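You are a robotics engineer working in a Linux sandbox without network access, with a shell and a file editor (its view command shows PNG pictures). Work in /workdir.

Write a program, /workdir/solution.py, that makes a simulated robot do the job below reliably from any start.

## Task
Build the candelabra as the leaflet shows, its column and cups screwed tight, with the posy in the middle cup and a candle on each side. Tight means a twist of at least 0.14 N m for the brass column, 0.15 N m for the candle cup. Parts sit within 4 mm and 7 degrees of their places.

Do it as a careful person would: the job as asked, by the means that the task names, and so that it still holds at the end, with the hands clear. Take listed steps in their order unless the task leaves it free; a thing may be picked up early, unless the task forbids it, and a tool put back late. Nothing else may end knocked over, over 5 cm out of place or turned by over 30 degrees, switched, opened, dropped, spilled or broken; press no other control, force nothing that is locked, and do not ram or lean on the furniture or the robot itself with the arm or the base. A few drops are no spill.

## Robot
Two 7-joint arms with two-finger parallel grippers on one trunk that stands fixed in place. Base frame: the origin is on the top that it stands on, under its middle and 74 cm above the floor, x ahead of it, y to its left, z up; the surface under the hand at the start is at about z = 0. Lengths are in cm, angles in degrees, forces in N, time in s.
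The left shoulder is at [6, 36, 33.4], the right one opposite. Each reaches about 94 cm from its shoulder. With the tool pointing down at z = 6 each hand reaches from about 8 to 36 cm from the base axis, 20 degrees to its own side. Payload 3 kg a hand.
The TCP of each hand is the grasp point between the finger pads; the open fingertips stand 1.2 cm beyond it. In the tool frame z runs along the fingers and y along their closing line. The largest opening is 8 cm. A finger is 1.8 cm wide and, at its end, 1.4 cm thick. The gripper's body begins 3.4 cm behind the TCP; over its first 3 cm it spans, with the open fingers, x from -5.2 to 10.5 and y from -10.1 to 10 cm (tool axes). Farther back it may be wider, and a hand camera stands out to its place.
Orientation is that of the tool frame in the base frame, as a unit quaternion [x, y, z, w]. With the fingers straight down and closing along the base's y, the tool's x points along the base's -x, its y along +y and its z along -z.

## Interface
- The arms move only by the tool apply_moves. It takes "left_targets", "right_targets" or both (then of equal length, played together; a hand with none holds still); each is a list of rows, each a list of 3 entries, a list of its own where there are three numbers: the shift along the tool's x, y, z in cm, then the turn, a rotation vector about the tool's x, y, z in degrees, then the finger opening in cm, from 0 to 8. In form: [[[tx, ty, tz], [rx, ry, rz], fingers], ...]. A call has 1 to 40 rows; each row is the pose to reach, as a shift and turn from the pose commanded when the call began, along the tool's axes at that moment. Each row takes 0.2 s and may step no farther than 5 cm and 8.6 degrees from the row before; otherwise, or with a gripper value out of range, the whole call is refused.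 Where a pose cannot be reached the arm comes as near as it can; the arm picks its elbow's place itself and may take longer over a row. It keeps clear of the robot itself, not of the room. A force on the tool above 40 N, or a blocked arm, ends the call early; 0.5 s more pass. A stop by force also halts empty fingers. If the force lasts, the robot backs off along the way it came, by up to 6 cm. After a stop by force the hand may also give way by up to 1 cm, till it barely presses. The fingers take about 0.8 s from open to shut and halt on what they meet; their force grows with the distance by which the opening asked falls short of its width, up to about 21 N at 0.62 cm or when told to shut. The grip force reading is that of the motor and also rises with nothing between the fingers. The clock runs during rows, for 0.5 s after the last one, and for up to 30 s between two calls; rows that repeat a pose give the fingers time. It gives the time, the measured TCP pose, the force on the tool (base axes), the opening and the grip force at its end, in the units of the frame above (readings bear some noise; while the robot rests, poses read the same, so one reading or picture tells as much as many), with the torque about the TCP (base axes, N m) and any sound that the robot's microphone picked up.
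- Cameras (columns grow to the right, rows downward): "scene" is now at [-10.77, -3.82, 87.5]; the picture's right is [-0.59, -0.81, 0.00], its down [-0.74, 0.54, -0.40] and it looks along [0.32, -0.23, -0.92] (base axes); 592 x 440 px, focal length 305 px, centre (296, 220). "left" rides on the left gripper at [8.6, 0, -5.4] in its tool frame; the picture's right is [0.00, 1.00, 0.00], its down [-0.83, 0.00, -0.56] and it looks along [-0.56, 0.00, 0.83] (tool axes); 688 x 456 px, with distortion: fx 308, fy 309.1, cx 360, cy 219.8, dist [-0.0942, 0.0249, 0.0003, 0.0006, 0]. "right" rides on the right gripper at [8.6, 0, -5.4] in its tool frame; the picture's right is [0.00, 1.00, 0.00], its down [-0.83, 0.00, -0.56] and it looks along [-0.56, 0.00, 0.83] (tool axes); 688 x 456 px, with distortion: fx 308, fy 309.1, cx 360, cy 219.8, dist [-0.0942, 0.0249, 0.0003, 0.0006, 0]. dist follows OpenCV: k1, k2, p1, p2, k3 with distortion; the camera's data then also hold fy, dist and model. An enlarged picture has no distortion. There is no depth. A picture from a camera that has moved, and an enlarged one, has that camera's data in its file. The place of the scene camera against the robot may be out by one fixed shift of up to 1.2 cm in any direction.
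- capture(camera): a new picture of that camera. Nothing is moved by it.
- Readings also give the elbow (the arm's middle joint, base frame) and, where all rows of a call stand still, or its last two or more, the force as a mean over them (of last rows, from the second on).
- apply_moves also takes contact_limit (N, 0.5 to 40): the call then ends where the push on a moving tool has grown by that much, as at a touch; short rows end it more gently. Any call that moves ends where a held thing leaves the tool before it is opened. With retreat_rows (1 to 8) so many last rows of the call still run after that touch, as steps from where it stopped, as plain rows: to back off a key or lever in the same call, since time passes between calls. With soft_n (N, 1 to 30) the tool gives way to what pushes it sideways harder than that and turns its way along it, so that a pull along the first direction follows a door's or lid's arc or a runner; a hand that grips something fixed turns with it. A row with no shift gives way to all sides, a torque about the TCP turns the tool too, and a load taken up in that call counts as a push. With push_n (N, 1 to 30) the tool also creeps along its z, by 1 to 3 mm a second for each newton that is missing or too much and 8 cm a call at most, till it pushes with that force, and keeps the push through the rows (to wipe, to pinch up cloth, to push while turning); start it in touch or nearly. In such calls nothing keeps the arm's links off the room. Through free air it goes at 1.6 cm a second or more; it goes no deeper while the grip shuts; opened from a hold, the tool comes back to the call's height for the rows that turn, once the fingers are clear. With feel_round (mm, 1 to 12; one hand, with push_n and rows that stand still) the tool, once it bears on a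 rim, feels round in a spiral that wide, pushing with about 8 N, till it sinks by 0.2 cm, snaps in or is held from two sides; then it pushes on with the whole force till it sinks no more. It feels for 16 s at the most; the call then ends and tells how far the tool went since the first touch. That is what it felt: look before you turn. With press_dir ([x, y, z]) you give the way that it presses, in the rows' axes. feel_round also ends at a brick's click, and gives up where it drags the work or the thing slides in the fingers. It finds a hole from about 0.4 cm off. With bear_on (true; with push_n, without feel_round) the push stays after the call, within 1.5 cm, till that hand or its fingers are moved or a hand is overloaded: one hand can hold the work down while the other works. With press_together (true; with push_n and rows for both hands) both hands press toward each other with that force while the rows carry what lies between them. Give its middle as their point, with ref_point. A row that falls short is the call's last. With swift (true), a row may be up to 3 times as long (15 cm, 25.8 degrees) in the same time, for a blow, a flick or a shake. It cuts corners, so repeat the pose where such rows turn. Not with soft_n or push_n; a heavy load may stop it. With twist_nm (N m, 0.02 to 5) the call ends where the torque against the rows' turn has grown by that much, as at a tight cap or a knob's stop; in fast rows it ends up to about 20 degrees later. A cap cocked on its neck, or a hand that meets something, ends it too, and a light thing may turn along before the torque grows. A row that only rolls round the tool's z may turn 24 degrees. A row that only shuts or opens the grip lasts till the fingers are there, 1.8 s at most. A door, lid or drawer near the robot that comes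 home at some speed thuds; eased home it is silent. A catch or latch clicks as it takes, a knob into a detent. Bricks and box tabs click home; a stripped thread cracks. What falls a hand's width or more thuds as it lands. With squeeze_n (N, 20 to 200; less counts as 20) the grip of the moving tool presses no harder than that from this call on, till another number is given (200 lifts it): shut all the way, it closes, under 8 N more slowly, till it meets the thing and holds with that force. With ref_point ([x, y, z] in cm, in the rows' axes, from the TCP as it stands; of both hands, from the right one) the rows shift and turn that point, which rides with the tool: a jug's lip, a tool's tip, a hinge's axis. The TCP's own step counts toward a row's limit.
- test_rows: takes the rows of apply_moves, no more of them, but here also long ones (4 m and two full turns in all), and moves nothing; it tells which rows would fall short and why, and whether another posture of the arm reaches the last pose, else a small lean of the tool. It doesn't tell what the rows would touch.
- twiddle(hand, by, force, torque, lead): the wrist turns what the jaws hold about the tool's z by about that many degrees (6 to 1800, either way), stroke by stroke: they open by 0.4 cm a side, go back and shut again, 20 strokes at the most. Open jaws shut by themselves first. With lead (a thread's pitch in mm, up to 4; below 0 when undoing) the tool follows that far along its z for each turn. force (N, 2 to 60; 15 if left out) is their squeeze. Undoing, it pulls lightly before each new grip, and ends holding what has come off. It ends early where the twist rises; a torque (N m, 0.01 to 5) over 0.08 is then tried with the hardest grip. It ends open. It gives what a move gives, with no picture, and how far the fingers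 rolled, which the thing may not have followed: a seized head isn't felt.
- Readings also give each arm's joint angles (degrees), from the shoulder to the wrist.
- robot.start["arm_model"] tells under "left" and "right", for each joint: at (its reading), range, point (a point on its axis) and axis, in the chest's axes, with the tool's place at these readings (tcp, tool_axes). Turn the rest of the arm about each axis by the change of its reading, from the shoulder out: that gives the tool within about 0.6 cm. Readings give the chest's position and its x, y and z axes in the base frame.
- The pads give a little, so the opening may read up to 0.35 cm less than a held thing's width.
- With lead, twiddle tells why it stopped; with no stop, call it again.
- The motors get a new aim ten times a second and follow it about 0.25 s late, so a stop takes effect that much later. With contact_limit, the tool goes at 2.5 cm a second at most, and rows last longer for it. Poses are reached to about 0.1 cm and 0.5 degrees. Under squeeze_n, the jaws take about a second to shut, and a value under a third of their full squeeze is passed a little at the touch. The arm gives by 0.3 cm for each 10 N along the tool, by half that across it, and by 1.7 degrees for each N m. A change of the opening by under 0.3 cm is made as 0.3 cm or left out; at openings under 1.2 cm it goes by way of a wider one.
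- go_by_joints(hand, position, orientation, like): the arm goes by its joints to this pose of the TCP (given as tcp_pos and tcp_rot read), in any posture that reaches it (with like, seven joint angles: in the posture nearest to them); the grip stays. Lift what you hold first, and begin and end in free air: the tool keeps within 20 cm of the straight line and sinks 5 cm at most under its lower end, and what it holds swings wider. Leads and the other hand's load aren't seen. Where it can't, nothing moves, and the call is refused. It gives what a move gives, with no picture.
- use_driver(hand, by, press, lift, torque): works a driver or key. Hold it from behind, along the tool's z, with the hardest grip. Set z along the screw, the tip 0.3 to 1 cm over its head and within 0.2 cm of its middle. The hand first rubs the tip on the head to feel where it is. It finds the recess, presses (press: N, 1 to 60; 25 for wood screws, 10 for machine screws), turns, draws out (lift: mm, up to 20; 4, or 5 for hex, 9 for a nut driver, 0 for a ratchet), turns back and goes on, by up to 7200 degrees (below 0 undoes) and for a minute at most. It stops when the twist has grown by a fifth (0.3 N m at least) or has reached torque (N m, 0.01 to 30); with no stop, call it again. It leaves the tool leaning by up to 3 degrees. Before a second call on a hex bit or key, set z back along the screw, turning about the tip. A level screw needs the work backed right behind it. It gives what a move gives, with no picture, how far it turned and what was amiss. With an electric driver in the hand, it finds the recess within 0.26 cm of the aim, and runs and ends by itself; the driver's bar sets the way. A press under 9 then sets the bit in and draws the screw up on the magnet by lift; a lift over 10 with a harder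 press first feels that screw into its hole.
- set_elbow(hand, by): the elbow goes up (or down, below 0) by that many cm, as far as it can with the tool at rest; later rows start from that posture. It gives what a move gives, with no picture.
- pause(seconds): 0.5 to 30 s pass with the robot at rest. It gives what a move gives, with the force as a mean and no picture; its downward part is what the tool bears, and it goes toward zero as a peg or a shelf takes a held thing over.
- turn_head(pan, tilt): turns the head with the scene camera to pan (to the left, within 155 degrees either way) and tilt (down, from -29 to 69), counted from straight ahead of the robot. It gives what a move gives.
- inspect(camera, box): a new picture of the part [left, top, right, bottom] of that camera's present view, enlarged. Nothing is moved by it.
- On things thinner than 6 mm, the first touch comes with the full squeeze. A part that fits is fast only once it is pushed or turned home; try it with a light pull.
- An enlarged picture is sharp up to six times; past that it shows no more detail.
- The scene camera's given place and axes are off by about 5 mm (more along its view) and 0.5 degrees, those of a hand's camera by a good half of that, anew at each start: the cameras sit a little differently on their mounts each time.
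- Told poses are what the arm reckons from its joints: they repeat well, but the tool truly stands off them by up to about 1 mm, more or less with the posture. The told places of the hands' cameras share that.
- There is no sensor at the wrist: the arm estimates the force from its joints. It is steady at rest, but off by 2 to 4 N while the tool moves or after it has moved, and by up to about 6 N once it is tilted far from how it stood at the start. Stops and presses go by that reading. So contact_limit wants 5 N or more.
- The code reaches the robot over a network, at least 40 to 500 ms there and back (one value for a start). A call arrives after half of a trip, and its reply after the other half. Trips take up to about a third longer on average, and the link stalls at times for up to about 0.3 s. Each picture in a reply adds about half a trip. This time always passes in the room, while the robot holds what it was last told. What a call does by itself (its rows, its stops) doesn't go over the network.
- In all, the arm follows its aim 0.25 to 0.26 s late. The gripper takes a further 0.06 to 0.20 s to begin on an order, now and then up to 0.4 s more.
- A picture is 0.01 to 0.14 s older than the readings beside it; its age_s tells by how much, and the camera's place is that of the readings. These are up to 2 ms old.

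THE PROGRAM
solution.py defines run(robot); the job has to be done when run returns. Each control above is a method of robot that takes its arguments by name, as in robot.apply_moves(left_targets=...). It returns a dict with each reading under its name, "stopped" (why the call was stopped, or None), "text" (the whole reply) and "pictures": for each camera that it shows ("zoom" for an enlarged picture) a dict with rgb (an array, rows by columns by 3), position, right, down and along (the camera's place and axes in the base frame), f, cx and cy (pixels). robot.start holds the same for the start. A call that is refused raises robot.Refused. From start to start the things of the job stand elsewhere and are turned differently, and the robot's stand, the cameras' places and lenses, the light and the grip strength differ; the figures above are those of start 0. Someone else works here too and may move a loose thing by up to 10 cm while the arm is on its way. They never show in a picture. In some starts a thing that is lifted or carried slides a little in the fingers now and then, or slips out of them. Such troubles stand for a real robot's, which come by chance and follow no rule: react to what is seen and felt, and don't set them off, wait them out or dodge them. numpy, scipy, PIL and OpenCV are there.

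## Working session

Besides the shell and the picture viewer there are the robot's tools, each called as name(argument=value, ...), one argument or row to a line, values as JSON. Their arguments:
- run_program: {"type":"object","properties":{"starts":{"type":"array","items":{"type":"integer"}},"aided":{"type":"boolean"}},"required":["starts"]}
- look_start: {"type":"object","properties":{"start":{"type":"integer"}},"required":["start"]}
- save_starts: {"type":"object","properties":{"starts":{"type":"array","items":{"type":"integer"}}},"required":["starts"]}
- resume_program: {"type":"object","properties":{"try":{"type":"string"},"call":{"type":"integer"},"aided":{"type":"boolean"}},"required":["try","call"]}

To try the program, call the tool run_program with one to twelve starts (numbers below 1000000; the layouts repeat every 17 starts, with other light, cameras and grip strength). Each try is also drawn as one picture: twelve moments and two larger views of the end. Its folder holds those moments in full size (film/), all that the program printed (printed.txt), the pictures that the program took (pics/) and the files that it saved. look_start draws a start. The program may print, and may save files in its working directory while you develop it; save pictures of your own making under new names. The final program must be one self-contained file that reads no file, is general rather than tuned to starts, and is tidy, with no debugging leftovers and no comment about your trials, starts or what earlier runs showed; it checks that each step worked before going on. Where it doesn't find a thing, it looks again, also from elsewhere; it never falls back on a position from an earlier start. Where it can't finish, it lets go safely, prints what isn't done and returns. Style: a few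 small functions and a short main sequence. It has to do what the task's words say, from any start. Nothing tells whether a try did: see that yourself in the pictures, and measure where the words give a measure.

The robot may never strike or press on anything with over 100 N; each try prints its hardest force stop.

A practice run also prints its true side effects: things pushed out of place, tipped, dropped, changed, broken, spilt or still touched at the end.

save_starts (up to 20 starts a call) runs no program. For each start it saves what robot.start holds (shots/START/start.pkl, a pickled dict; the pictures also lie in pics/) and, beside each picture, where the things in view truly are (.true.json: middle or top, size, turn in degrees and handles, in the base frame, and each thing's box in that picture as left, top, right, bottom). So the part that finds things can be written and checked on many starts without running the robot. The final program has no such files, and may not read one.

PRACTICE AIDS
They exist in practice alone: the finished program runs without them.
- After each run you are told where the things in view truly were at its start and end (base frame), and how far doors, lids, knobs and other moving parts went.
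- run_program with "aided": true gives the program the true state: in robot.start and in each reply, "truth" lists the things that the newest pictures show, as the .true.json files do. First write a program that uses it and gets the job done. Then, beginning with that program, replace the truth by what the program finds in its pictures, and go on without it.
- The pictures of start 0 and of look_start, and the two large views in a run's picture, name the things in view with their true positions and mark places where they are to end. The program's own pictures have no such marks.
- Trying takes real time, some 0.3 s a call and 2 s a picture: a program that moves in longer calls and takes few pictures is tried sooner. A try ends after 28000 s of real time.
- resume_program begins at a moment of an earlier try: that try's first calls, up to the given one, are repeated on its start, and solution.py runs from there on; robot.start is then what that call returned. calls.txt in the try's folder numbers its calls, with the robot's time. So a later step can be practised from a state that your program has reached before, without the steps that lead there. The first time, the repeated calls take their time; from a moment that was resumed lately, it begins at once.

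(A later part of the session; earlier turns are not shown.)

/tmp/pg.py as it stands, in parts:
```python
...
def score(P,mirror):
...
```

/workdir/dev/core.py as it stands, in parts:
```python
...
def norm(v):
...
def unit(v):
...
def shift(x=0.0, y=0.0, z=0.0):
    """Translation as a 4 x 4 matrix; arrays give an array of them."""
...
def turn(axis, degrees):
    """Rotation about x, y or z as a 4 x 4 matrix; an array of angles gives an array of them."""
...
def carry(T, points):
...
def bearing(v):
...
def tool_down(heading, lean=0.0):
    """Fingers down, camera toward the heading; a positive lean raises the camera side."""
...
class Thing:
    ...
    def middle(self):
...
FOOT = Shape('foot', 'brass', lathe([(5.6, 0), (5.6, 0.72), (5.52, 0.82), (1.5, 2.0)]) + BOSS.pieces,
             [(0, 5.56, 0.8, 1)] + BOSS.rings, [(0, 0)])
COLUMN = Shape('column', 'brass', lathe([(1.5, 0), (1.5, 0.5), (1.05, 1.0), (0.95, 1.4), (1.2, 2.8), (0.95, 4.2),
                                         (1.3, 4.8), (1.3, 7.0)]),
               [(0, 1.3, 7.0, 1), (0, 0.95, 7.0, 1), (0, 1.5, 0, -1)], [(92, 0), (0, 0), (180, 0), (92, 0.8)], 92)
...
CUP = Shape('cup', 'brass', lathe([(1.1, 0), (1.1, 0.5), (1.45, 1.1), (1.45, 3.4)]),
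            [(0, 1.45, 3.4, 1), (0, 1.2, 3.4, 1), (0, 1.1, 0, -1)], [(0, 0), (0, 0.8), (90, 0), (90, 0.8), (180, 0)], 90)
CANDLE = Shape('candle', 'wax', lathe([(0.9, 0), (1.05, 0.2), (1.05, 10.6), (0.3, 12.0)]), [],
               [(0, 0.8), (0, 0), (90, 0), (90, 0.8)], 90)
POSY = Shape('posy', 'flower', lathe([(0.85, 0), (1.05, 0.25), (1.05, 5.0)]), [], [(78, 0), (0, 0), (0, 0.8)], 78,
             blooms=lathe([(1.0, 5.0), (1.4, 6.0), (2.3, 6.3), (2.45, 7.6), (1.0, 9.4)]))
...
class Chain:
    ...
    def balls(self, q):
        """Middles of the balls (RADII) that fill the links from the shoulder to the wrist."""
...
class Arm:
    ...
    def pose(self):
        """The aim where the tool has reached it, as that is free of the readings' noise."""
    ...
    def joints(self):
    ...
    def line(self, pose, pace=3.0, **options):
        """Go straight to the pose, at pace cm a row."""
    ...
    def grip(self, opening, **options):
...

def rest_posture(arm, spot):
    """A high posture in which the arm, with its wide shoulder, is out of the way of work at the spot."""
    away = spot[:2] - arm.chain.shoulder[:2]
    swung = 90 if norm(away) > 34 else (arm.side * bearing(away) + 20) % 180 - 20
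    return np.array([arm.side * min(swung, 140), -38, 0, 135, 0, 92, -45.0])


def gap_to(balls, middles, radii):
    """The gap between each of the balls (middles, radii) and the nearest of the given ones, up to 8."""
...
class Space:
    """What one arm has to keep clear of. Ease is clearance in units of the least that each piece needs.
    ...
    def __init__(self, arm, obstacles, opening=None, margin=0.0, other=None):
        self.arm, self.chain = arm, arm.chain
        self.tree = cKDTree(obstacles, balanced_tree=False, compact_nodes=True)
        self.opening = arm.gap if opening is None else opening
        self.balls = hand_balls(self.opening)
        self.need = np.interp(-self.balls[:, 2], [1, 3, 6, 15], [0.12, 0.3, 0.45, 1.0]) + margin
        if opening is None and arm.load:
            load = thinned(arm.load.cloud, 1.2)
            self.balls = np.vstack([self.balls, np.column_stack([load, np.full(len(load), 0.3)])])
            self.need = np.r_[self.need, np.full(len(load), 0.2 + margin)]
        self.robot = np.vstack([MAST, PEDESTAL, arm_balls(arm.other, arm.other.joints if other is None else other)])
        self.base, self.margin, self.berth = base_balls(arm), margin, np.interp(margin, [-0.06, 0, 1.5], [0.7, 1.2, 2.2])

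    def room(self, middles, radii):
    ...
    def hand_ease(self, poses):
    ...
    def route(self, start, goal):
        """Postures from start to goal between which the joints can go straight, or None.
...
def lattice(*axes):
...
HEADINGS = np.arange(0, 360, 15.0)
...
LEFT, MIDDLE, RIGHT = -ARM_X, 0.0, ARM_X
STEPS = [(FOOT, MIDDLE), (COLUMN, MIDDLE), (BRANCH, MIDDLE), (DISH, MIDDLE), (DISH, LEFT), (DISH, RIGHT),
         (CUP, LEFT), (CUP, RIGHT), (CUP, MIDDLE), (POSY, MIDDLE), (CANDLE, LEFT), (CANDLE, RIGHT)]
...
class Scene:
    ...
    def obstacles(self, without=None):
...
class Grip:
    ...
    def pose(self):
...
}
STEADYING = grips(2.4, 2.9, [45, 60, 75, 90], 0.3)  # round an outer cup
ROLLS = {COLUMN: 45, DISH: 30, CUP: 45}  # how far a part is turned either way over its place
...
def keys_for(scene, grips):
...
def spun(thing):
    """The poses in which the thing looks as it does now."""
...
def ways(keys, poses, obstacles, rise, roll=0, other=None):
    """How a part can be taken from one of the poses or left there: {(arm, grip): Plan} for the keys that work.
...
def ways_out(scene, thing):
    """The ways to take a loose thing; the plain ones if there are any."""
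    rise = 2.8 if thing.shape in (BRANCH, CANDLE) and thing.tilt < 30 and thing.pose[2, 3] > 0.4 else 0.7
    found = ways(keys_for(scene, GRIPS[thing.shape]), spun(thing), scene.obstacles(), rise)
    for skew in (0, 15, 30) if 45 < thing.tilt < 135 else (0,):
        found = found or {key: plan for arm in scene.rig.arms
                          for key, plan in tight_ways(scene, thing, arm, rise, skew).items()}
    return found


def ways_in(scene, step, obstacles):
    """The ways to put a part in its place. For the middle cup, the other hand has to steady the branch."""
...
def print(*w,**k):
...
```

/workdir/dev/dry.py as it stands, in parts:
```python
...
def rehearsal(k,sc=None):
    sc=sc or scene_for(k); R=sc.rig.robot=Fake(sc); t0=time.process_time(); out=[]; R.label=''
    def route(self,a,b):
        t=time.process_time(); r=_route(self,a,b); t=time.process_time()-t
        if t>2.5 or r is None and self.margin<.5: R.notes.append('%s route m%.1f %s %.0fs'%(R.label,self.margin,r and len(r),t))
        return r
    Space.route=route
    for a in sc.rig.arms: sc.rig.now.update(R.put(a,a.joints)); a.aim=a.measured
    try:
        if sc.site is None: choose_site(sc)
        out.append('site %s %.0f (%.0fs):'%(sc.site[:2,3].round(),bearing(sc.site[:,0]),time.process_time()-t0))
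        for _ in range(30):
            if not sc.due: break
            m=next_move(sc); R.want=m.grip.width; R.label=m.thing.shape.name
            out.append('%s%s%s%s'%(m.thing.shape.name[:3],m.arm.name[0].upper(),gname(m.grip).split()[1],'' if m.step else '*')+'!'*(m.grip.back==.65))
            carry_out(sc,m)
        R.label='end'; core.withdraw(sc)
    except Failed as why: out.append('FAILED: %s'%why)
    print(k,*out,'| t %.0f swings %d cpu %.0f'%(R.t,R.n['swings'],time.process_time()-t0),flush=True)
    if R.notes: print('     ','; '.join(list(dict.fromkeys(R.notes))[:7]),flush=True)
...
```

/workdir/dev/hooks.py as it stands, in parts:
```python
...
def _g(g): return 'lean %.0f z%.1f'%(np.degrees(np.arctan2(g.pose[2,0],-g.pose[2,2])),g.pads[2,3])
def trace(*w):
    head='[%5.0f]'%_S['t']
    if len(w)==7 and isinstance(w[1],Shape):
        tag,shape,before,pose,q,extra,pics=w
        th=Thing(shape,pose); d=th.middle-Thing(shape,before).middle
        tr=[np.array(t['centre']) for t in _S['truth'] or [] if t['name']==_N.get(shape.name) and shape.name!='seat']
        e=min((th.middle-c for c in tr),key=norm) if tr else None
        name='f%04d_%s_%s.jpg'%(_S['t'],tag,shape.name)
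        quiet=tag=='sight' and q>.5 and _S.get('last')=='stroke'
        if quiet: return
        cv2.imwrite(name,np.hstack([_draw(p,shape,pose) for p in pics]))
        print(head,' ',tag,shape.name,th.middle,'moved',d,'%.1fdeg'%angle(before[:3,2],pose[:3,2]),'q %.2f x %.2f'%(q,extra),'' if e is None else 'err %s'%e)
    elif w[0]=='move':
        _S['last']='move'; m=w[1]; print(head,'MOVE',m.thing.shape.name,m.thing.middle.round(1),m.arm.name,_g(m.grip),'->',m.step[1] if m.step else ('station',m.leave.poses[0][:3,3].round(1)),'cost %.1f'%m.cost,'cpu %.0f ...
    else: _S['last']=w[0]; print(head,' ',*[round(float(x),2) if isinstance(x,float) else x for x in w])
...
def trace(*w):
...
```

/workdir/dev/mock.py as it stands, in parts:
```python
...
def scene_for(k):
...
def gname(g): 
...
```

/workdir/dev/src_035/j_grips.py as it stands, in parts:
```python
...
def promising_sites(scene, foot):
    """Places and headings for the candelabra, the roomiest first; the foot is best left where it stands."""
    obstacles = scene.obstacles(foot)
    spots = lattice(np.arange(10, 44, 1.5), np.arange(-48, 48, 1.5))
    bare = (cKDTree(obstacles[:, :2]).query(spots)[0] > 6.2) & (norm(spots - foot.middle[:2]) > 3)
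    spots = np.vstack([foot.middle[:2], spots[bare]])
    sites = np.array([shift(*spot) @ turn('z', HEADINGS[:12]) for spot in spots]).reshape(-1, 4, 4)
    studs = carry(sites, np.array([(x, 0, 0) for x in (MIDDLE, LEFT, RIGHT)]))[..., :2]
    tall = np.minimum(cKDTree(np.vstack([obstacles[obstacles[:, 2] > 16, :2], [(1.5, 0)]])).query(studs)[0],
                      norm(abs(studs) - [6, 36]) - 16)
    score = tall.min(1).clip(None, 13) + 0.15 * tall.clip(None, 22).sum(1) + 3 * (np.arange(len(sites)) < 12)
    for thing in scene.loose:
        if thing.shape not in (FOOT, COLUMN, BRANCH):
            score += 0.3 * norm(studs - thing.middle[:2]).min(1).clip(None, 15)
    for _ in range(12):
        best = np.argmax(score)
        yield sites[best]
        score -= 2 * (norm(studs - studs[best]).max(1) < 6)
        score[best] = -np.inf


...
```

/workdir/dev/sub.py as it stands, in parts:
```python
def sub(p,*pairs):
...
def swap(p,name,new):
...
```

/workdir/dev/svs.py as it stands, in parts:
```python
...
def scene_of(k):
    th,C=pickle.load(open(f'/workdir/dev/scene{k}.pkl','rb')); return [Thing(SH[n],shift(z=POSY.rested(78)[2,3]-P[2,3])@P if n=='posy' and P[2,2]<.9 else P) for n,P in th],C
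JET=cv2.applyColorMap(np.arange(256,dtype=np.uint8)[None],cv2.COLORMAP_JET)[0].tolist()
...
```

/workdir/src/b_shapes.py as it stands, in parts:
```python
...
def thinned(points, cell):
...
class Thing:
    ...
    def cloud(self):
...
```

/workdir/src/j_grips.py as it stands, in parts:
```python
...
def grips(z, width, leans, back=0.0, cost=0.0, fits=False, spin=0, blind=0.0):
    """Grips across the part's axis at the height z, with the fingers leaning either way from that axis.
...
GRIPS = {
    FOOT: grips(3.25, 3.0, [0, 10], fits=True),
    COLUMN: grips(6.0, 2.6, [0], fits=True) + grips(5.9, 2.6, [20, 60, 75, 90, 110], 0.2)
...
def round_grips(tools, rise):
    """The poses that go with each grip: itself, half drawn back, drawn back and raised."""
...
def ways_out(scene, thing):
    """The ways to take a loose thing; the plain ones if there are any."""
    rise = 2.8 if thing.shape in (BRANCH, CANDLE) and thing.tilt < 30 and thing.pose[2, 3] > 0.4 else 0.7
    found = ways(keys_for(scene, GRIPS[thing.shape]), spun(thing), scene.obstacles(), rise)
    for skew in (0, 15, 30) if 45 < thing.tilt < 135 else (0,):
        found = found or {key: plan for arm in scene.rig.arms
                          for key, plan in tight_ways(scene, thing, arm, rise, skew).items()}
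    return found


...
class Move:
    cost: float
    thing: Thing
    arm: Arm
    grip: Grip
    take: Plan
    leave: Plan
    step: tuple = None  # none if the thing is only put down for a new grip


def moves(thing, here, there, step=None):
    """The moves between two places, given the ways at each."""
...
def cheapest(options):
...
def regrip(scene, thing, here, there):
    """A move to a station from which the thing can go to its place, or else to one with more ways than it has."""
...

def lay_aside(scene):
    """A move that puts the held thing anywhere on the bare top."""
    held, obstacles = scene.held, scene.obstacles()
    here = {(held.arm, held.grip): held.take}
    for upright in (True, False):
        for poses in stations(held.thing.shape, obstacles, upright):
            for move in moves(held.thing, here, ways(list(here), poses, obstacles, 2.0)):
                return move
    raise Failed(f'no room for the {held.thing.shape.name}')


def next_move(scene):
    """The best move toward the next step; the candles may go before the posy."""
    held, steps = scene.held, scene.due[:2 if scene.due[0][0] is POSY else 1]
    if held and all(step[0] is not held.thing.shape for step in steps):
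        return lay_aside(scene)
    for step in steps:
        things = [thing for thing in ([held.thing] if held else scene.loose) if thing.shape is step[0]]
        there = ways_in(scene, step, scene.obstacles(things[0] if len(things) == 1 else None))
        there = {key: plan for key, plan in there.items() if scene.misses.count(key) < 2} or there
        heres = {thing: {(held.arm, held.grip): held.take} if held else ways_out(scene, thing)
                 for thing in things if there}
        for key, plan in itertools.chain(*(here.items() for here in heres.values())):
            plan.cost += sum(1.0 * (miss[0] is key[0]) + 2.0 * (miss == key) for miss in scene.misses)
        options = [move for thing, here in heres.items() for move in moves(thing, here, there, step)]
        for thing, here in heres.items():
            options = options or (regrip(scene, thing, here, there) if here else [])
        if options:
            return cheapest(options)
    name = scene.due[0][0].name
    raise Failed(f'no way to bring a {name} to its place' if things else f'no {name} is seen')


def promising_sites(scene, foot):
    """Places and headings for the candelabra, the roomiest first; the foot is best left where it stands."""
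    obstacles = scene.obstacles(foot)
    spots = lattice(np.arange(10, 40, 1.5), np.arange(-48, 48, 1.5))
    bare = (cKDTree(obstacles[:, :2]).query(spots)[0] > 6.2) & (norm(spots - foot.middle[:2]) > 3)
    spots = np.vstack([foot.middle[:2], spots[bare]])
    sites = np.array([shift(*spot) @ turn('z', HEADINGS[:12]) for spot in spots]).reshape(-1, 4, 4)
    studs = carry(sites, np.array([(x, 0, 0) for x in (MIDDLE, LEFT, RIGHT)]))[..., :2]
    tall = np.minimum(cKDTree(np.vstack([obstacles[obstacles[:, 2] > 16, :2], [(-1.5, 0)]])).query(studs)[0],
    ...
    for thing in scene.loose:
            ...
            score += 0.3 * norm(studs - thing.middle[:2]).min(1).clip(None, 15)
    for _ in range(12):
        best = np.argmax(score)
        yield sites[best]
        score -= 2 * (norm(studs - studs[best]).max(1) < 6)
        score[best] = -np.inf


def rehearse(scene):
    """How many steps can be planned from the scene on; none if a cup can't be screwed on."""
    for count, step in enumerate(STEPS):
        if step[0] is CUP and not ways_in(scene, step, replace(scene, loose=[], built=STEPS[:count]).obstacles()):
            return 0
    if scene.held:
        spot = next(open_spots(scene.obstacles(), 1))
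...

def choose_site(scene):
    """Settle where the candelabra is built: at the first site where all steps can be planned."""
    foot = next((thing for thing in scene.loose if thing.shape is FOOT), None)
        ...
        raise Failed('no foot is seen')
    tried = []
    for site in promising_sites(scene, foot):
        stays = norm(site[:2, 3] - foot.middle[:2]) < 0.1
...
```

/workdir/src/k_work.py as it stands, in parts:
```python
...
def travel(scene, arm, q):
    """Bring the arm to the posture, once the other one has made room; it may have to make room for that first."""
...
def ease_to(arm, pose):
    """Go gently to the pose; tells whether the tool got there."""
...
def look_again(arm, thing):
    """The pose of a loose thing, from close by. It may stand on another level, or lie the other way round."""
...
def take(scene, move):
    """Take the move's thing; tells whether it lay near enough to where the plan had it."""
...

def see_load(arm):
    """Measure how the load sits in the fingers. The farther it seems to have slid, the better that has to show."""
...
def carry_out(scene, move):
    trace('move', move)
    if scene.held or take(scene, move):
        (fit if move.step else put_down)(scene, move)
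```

View /tmp/m.png

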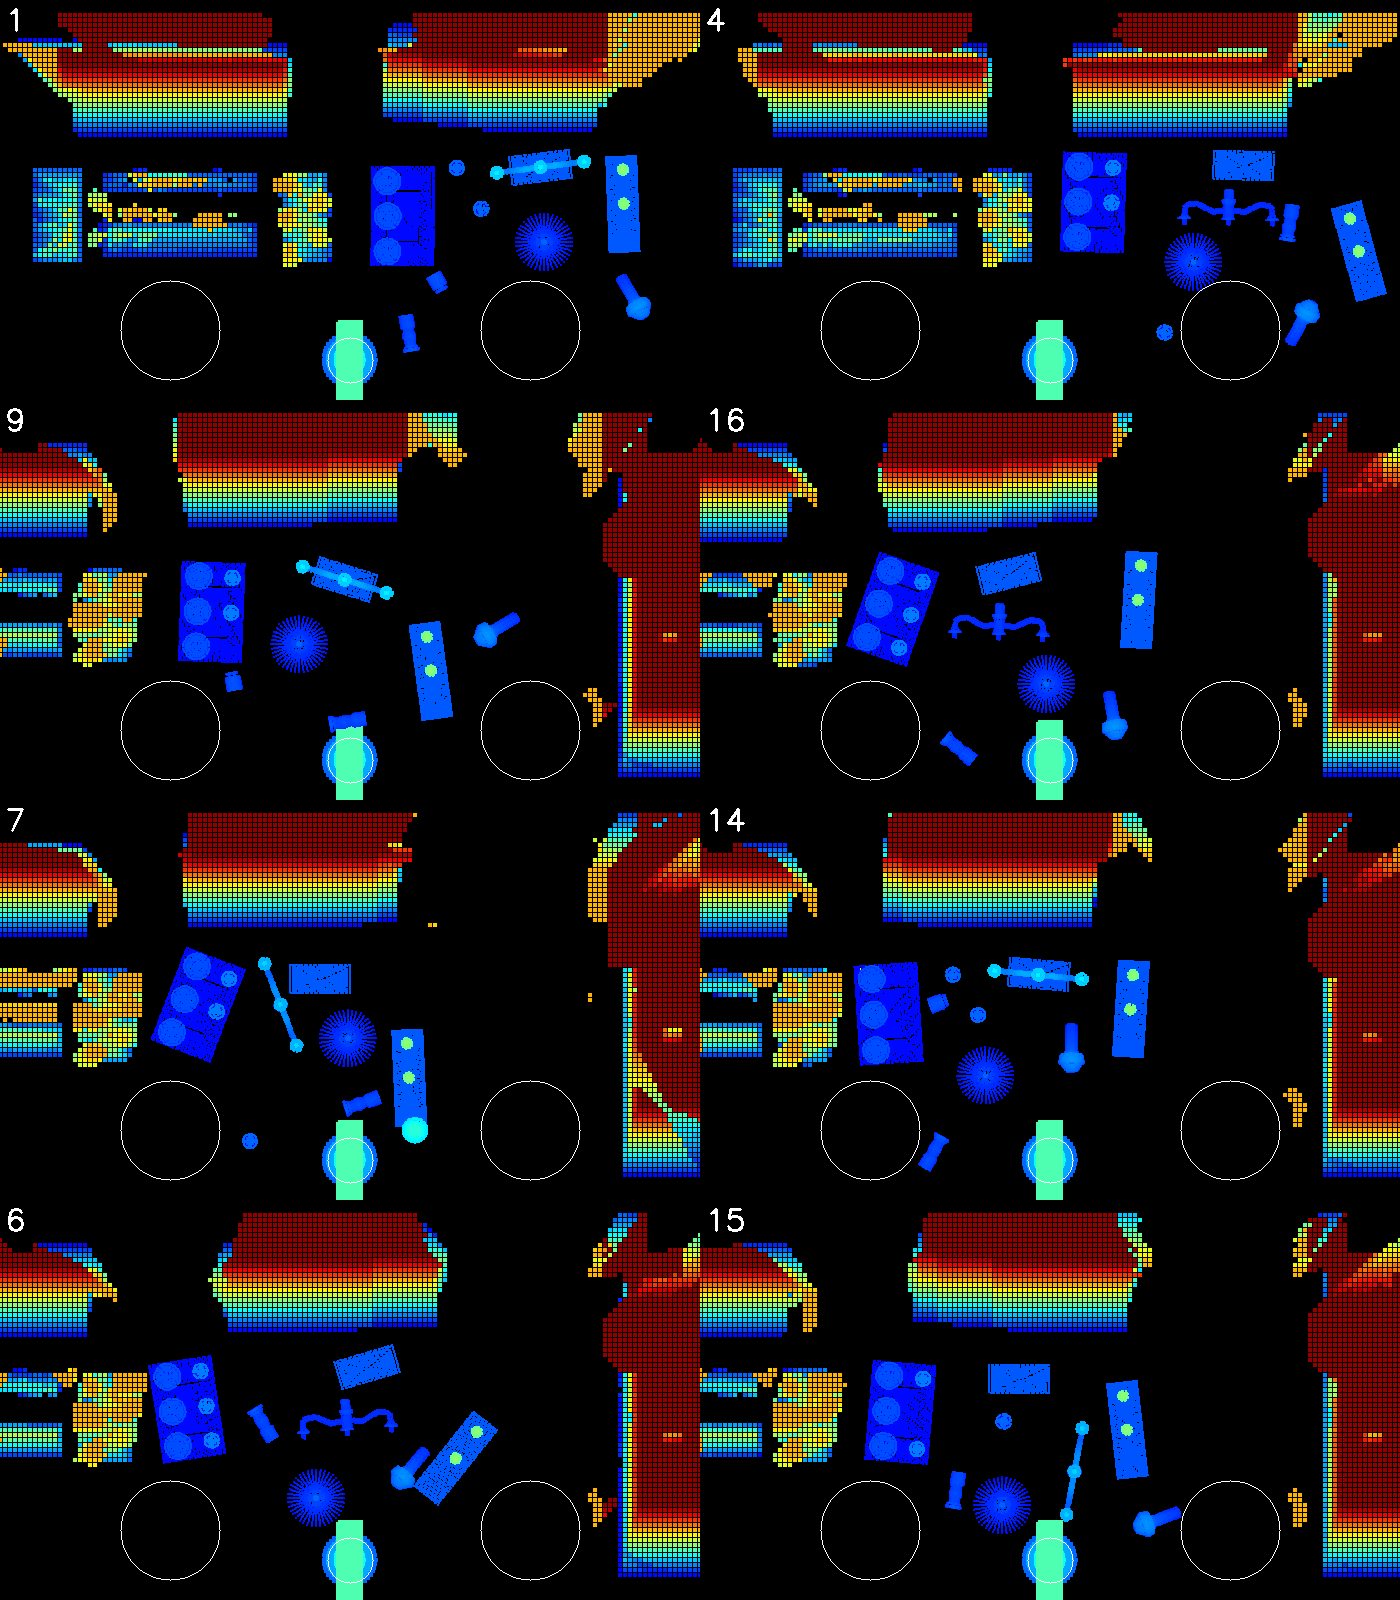

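```bash
cd /workdir && cat > /tmp/e3.py <<'E'
import sys; sys.path.insert(0,'/workdir/dev')
from sub import *
swap('f_plan.py','rest_posture','''def rest_posture(arm, spot=np.zeros(2)):
    """A high posture that leaves room for work at the spot. Close by, the arm stands tall and edge on."""
    away = spot[:2] - arm.chain.shoulder[:2]
    if norm(away) > 29:
        return np.array([arm.side * 90, -38, 0, 135, 0, 92, -45.0])
    return np.array([arm.side * min((arm.side * bearing(away) + 10) % 180 - 10, 155), 0, 0, 35, 0, 140, -45.0])
''')
sub('f_plan.py',("self.opening = arm.gap if opening is None else opening","self.opening = arm.gap if opening is None else min(opening, 8.0)"))
sub('j_grips.py',
("STEADYING =","ENDWISE = {shape: [Grip(shift(z=shape.height / 2) @ turn('x', 90), 0.3, shape.height, 2.0)] for shape in (COLUMN, CUP)}\nSTEADYING ="),
("""    for skew in (0, 15, 30)""","""    found = found or ways(keys_for(scene, ENDWISE.get(thing.shape, [])), spun(thing), scene.obstacles(), rise)
    for skew in (0, 15, 30)"""))
E
python3 /tmp/e3.py; ./build; cat > /tmp/g.py <<'E'
from mock import *
import core
core.trace=lambda *w:None
for k,shape in((4,FOOT),(9,COLUMN),(16,COLUMN),(14,COLUMN),(7,COLUMN),(4,POSY),(4,CUP),(7,POSY),(15,POSY),(6,POSY),(2,POSY),(3,POSY),(8,POSY),(10,POSY),(14,POSY)):
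    sc=scene_for(k); th=min((t for t in sc.loose if t.shape is shape),key=lambda t:t.middle[0])
    if shape is POSY: sc.loose=[t for t in sc.loose if t.shape in(POSY,CANDLE)]
    W=ways_out(sc,th); out=[]
    for (a,g),p in sorted(W.items(),key=lambda kv:kv[1].cost)[:4]:
        r=Space(a,sc.obstacles(),p.opening,.1,rest_posture(a.other,th.middle)).route(rest_posture(a),p.joints[2])
        out.append('%s%s%s c%.0f r%s'%(a.name[0],gname(g).split()[1],'!'*(g.back==.65)+'E'*(g.width>3.3),p.cost,r and len(r)))
    print(k,shape,th.middle[:2].round(),len(W),out,flush=True)
E
./py /tmp/g.py & cat > /tmp/h.py <<'E'
from mock import *
sc=scene_for(1); sc.loose=[]
for x in(14,20,26,32,38):
    row=[]
    for y in(12,6,0,-6,-12,-18,-24,-30):
        best=''
        for h in(0,45,90,135):
            sc.site=shift(x,y)@turn('z',h); n=0
            for c in(8,7,6):
                sc.built=STEPS[:c]
                if not ways_in(sc,STEPS[c],sc.obstacles()): break
                n+=1
            best+=str(n)
        row.append(best)
    print(x,*row,flush=True)
E
./py /tmp/h.py > /tmp/h.txt; wait; cat /tmp/h.txt
```

```text
4 foot [ 20. -29.] 3 ['l-22! c3 r3', 'l-12! c4 r3', 'r-12! c7 r2']
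9 column [8. 0.] 0 []
16 column [ 2. 18.] 2 ['l-75 c5 r3', 'l75 c6 r4']
14 column [ 1. 23.] 3 ['r-123! c5 r3', 'r132! c5 r2', 'l131! c5 r3']
7 column [11. -3.] 10 ['l-92! c3 r2', 'l-74! c3 r2', 'l-98! c3 r2', 'r-92! c4 r3']
4 posy [  7. -50.] 1 ['r47! c7 r3']
4 cup [  5. -23.] 9 ['r56! c3 r2', 'r54! c3 r2', 'r58! c4 r2', 'l54! c4 r2']
7 posy [  6. -13.] 4 ['l56! c5 rNone', 'r57! c5 r3', 'l55! c5 rNone', 'r56! c5 r3']
15 posy [  8. -22.] 6 ['l65! c4 r3', 'l58! c4 r3', 'l58! c5 r3', 'r64! c9 r4']
6 posy [ 18. -12.] 20 ['l85! c3 r2', 'l85! c3 r2', 'l84! c3 r2', 'r-82! c3 r3']
2 posy [  9. -18.] 20 ['l-59! c3 r2', 'l-63! c3 r2', 'l-60! c4 r2', 'l59! c4 r3']
3 posy [  4. -20.] 9 ['l126! c3 r3', 'r125! c3 r2', 'l-108! c4 r3', 'l107! c4 r3']
8 posy [ 10. -22.] 20 ['l107! c3 r3', 'l107! c3 r3', 'l-96! c3 r2', 'l-95! c3 r2']
10 posy [9. 5.] 8 ['r56! c3 r3', 'r-54! c3 r2', 'r52! c3 r2', 'r-55! c4 r2']
14 posy [22. -4.] 18 ['l85 c2 r2', 'l95 c3 r2', 'l-85 c3 r3', 'r85 c3 r3']
14 3000 0033 2033 3333 3003 3200 0000 0000
20 0000 0013 3013 3333 3033 0033 0000 0000
26 0000 0000 3113 3313 3333 3333 0033 0023
32 0000 0000 3311 3313 0333 3333 0333 0333
38 0000 2311 3311 3330 3330 3333 3333 3333
```

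```bash
cd /workdir && cat > /tmp/g.py <<'E'
from mock import *
from scipy.optimize import differential_evolution as de
sc=scene_for(9); th=next(t for t in sc.loose if t.shape is COLUMN); a=sc.rig.arms[0]; print(th.pose[:3,3],th.pose[:3,2])
for name,op in(('cross',3.9),('cross',4.8),('end',8),('push',0)):
    sp=Space(a,sc.obstacles(),op,-.06)
    def T(u):
        if name=='end': return th.pose@turn('z',u[0])@shift(z=3.5)@turn('x',90)@turn('x',u[3]/3)@shift(z=-.65)@shift(u[2]/12-.3)
        if name=='push': return shift(8+0*u[0],(u[2]-3.5)*1.4,3.2)@tool_down(u[0],u[1]/2)@turn('x',u[3])@shift(z=-1.2)
        t=th.pose@turn('z',u[0])@shift(z=u[2])@tool_down(0,u[1]); t[:,:3,:3]=(turn('z',u[3])@t)[:,:3,:3]; return t@shift(z=-.65)
    def f(u):
        t=T(u); m=carry(t,sp.balls[:,:3]); r=sp.balls[:,3]
        return -np.minimum(sp.room(m,r)-sp.need,gap_to(np.vstack([sp.robot,sp.base]),m,r)-.7).min(-1)
    for seed in range(2):
        r=de(f,[(-180,180),(-150,150),(0.4,6.6),(-40,40)],vectorized=True,updating='deferred',popsize=60,maxiter=50,seed=seed,polish=False)
        t=T(r.x[:,None])[0]; print(name,op,r.x.round(1),round(-r.fun,2),'tcp',t[:3,3],'z',t[:3,2],'x',t[:3,0])
E
./py /tmp/g.py & cat > /tmp/h.py <<'E'
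from mock import *
for k in(0,1,4):
    sc=scene_for(k); foot=sc.loose[0]; O=sc.obstacles(foot); sc.loose=[]
    spots=lattice(np.arange(10,46,1.),np.arange(-60,48,1.)); spots=spots[(cKDTree(O[O[:,2]<5,:2]).query(spots)[0]>6.1)&(norm(abs(spots)-[6,36])>16)]
    spots=np.vstack([foot.middle[:2],thinned(spots,5)]); out=[]
    for s in spots:
        best=''
        for h in(0,45,90,135):
            sc.site=shift(*s)@turn('z',h); n=0
            for c in(8,7,6):
                sc.built=STEPS[:c]
                if not ways_in(sc,STEPS[c],sc.obstacles()): break
                n+=1
            best+=str(n)
        out.append('(%.0f,%.0f)%s'%(*s,best))
    print(k,*out,flush=True)
E
./py /tmp/h.py > /tmp/h.txt; wait; cat /tmp/h.txt
```

```text
[7.07 3.84 1.55] [ 0.17 -0.99 -0.03]
cross 3.9 [ 78.7 -42.1   5.4  39.7] -0.17 tcp [ 8.41 -1.77  1.77] z [-0.67  0.4  -0.63] x [-0.39  0.53  0.75]
cross 3.9 [ 78.7 -42.3   5.5  39.7] -0.18 tcp [ 8.42 -1.88  1.77] z [-0.66  0.4  -0.63] x [-0.4   0.53  0.75]
cross 4.8 [-106.7   58.2    6.2   27.7] -0.48 tcp [ 8.44 -2.42  1.85] z [-0.53  0.29 -0.8 ] x [ 0.38 -0.75 -0.53]
cross 4.8 [-106.6   58.2    6.4   29.9] -0.48 tcp [ 8.48 -2.6   1.85] z [-0.54  0.27 -0.8 ] x [ 0.41 -0.74 -0.53]
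end 8 [-37.2 -42.5   6.5  24.8] -1.15 tcp [8.24 0.39 1.79] z [-0.62  0.07 -0.78] x [ 0.78  0.15 -0.6 ]
end 8 [-37.2  13.4   6.6  24.5] -1.14 tcp [8.25 0.39 1.79] z [-0.62  0.07 -0.78] x [ 0.78  0.15 -0.6 ]
push 0 [103.1  84.    0.4 -11.2] 1.38 tcp [ 7.95 -5.16  4.07] z [ 0.04  0.68 -0.73] x [-0.17  0.72  0.67]
push 0 [89.1 86.   0.4  0.2] 1.38 tcp [ 7.99 -5.15  4.08] z [ 0.01  0.68 -0.73] x [0.01 0.73 0.68]
Still running in the background as job /tmp/bash_jobs.1000/233912e03e58 (pid 8156).
```

```bash
sleep 100; cat /tmp/h.txt
```

```text
0 (24,-22)0033 (10,-60)0000 (10,-57)0000 (10,10)3003 (10,13)3003 (10,18)3000 (13,10)3033 (13,13)3003 (13,18)1000 (20,-28)0000 (18,-25)0000 (21,-22)2033 (21,-14)3333 (23,-32)0000 (23,-27)0000 (23,-22)0033 (23,-17)3033 (31,-60)0020 (32,-57)0331 (33,-60)0023 (33,-57)0331 (35,-4)3333 (34,1)3333 (33,6)3313 (38,-60)0030 (38,-5)3333 (38,-2)3330 (38,3)3330 (39,8)3330 (43,-5)3332 (43,-2)3330 (43,3)3330 (43,8)3330 (44,13)0130
1 (23,-39)0000 (11,-4)2301 (12,-2)2333 (10,6)2033 (10,8)2033 (10,13)1003 (10,18)3000 (13,-2)2033 (13,3)0033 (13,8)1033 (13,15)1000 (13,18)3000 (19,-46)0000 (21,-42)0000 (22,-37)0000 (20,-28)0000 (18,-25)0000 (23,-45)0000 (23,-42)0000 (23,-37)0000 (23,-32)0000 (23,-23)0033 (28,-45)0000 (28,-42)0000 (28,-37)0200 (42,1)3330 (43,0)3330 (43,3)0330
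```

```bash
cd /workdir && tail -1 /tmp/h.txt | cut -c1-700; cat > /tmp/e4.py <<'E'
import sys; sys.path.insert(0,'/workdir/dev')
from sub import *
sub('j_grips.py',
("    FOOT: grips(3.25, 3.0, [0, 10], fits=True),","    FOOT: grips(3.25, 3.0, [0, 10], fits=True) + grips(3.5, 3.0, [22], 0, 1.5, True),"),
("    for skew in (0, 15, 30) if 45 < thing.tilt < 135 else (0,):","    for skew in (0, 15, 30) if 45 < thing.tilt < 135 else (0,) * (thing.shape is not FOOT):"),
("    grip: Grip\n    take: Plan","    grip: Grip  # none if the thing is only pushed\n    take: Plan"),
("def lay_aside(scene):",'''def shoves(scene, thing):
    """Moves that push a thing with the shut fingertips to where it can be gripped. Lying things go lengthwise."""
    others, leans = scene.obstacles(thing), tool_down(*lattice(HEADINGS, [-35, -18, 0, 18, 35, 50]).T)
    headings = bearing(thing.pose[:3, 2]) + np.array([0, 180]) if 45 < thing.tilt < 135 else HEADINGS[::3]
    tree, found = cKDTree(others[others[:, 2] > thing.cloud[:, 2].min() + 0.2]), []
    for far, way in itertools.product((2.5, 4.5), turn('z', headings)[:, :3, 0]):
        moved = Thing(thing.shape, shift(*far * way) @ thing.pose)
        rear = thing.middle + way * ((thing.cloud - thing.middle) @ way).min()
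        tips = shift(*rear[:2], thing.cloud[:, 2].min() + 1.4) @ leans @ shift(z=-0.6)
        options = np.stack([shift(*(far - 1.1) * way) @ tips, *round_grips(shift(*-2.0 * way) @ tips, 0)[:3]], 1)
        if tree.query(moved.cloud)[0].min() < 0.3:
            continue
        for arm in scene.rig.arms:
            posture = rest_posture(arm.other, thing.middle)
            clear = Space(arm, thing.cloud, 0.0, other=posture).hand_ease(options[:, 1:]).min(1) >= 1
            plans = Space(arm, others, 0.0, other=posture).plans(options[clear]) if clear.any() else {}
            if plans and ways_out(replace(scene, loose=[moved if t is thing else t for t in scene.loose]), moved):
                found.append(Move(plans[0].cost - far, thing, arm, None, plans[0], None))
    return found


def reachable(scene, move):
    """Whether there is a route between the arm's rest and the thing."""
    arm, plan = move.arm, move.take
    space = Space(arm, scene.obstacles(), plan.opening, 0.1, rest_posture(arm.other, move.thing.middle))
    return scene.held is not None or space.route(rest_posture(arm), plan.joints[2]) is not None


def lay_aside(scene):'''),
('''        options = [move for thing, here in heres.items() for move in moves(thing, here, there, step)]
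        for thing, here in heres.items():
            options = options or (regrip(scene, thing, here, there) if here else [])
        if options:
            return cheapest(options)
''','''        for options in choices(scene, step, heres, there):
            for move in sorted(options, key=lambda move: move.cost)[:4]:
                if reachable(scene, move):
                    return move
'''),
("def next_move(scene):",'''def choices(scene, step, heres, there):
    """Lists of moves toward the step, the plainest first: straight to the place, by a new grip, after a push."""
    yield [move for thing, here in heres.items() for move in moves(thing, here, there, step)]
    for thing, here in heres.items():
        for arm in sorted({arm for arm, _ in here}, key=lambda arm: min(here[key].cost for key in here if key[0] is arm)):
            yield regrip(scene, thing, {key: plan for key, plan in here.items() if key[0] is arm}, there)
    for thing in () if scene.held else heres:
        yield shoves(scene, thing)


def next_move(scene):'''),
("    bare = (cKDTree(obstacles[:, :2]).query(spots)[0] > 6.2) &","    bare = (cKDTree(obstacles[obstacles[:, 2] < 5, :2]).query(spots)[0] > 6.2) &"),
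("np.arange(10, 40, 1.5), np.arange(-48, 48, 1.5))","np.arange(10, 44, 1.5), np.arange(-48, 48, 1.5))"),
('''    for _ in range(12):
        best = np.argmax(score)
        yield sites[best]
        score -= 2 * (norm(studs - studs[best]).max(1) < 6)
        score[best] = -np.inf
''','''    for _ in range(80):
        best = np.argmax(score)
        yield sites[best]
        apart = np.minimum(norm(studs - studs[best]).max(1), norm(studs - studs[best, [0, 2, 1]]).max(1))
        score -= 1.5 * (apart < 7) + 100 * (apart < 3.5)


def screwing_cost(scene, site):
    """How awkward it is to screw the cups on at the site; infinite if it can't be done."""
    cost = 0.0
    for step in [(CUP, MIDDLE), (CUP, RIGHT), (CUP, LEFT)]:
        trial = replace(scene, site=site, loose=[], built=STEPS[:STEPS.index(step)])
        plans = ways_in(trial, step, trial.obstacles()).values() if cost < np.inf else []
        cost += min((plan.cost for plan in plans), default=np.inf)
    return cost
'''),
('''    """How many steps can be planned from the scene on; none if a cup can't be screwed on."""
    for count, step in enumerate(STEPS):
        if step[0] is CUP and not ways_in(scene, step, replace(scene, loose=[], built=STEPS[:count]).obstacles()):
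            return 0
''','''    """How many steps can be planned from the scene on."""
'''))
s=open('/workdir/src/j_grips.py').read()
a=s.index("    tried = []\n")
s=s[:a]+'''    rated, tried = [], []
    for rank, site in enumerate(promising_sites(scene, foot)):
        stays = norm(site[:2, 3] - foot.middle[:2]) < 0.1
        rated.append((screwing_cost(scene, site) - 2 * stays + 0.1 * rank, stays, site))
        if sum(cost < np.inf for cost, *_ in rated) == 7:
            break
    for cost, stays, site in sorted(rated, key=lambda entry: entry[0])[:3]:
        loose = [thing for thing in scene.loose if not (stays and thing is foot)]
        trial = replace(scene, site=site, loose=loose, built=STEPS[:int(stays)])
        tried.append((rehearse(replace(trial)), -len(tried), trial))
        trace('site', site[:2, 3].round(1), round(bearing(site[:, 0])), 'stays' * int(stays), cost, len(rated), tried[-1][0])
        if tried[-1][0] == len(STEPS):
            break
    best = max(tried)[2]
    scene.site, scene.loose, scene.built = best.site, best.loose, best.built
'''
s=s.replace("at the first site where all steps can be planned","at the handiest site where all steps can be planned")
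open('/workdir/src/j_grips.py','w').write(s)
sub('k_work.py',
("def see_load(arm):",'''def shove(scene, move):
    """Push the move's thing along the top."""
    arm, thing, plan = move.arm, move.thing, move.take
    travel(scene, arm, plan.joints[3])
    before, thing.pose = thing.middle, look_again(arm, thing)
    end, start, _, above = shift(*thing.middle - before) @ plan.poses
    arm.grip(0)
    if ease_to(arm, start):
        arm.line(end, pace=0.25, contact_limit=10)
        thing.pose = shift(*(arm.measured - start)[:2, 3] - 0.9 * unit((end - start)[:2, 3])) @ thing.pose
        arm.line(start, pace=1.0)
    arm.line(above)
    arm.grip(4)


def see_load(arm):'''),
("    if scene.held or take(scene, move):","    if not move.grip:\n        shove(scene, move)\n    elif scene.held or take(scene, move):"))
sub('/workdir/dev/hooks.py',("_g(m.grip),'->',m.step[1] if m.step else","_g(m.grip) if m.grip else 'SHOVE','->',m.step[1] if m.step else '' if not m.grip else"))
sub('/workdir/dev/dry.py',("R.want=m.grip.width;","R.want=m.grip.width if m.grip else 0;"),("            out.append('%s%s%s%s'","            out.append('SHOVE' if not m.grip else '%s%s%s%s'"))
E
python3 /tmp/e4.py; ./build; dev/two "9 1 -v" "4 16 -v"
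```

```text
1 (23,-39)0000 (11,-4)2301 (12,-2)2333 (10,6)2033 (10,8)2033 (10,13)1003 (10,18)3000 (13,-2)2033 (13,3)0033 (13,8)1033 (13,15)1000 (13,18)3000 (19,-46)0000 (21,-42)0000 (22,-37)0000 (20,-28)0000 (18,-25)0000 (23,-45)0000 (23,-42)0000 (23,-37)0000 (23,-32)0000 (23,-23)0033 (28,-45)0000 (28,-42)0000 (28,-37)0200 (42,1)3330 (43,0)3330 (43,3)0330
         rehearsal: no way to bring a column to its place
      site [23.1 10.1] 15 stays 2.6978609783035736 7 1
         rehearsal: no way to bring a column to its place
      site [26.5  3. ] 135  4.057814081873633 7 1
         rehearsal: no way to bring a column to its place
      site [26.5  3. ] 30  4.14151356545555 7 1
9 site [23. 10.] 15 (54s): FAILED: no way to bring a column to its place | t 0 swings 0 cpu 61
      site [43.  0.] 75  3.7669859134900454 9 12
1 site [43.  0.] 75 (85s): fooL-22 colL-52* colL0 braR20 disR0 disL15 disR-25* disR0 cupR0 cupL0 cupL70* cupL0 posR-62 canR-42 canR-42 | t 716 swings 172 cpu 184
      foot route m0.1 None 2s; cup lower l room -0.2 body 2.9 ball 40 at [ 19. -15.   1.]; cup release l room -0.2 body 3.0 ball 40 at [ 19. -15.   1.]
      site [ 38.5 -25.5] 75  5.122927879741316 7 12
4 site [ 38. -26.] 75 (99s): fooL-22 colR-52* colR0 braL95 disL15 disR15 disR0 cupR0 cupR54*! cupR0 cupR-30* cupR0 posR49*! posL-62 canR-42 canR-42 | t 756 swings 189 cpu 232
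      branch route m0.1 None 2s; posy route m1.5 None 8s; posy route m0.7 5 9s
      site [15.1  0.6] 60 stays 3.353151834168876 9 12
16 site [15.  1.] 60 (106s): colL75* colR0 braR-65 disR-15 disL25 disR31*! disR0 cupL0 cupR0 cupR0 posL-56*! FAILED: no clear way for the left arm | t 558 swings 135 cpu 213
       route m0.1 5 3s;  route m0.1 None 3s; column route m1.5 None 3s; column route m1.5 None 5s; column route m0.7 5 4s; dish route m0.1 None 2s; posy route m1.5 None 5s
```

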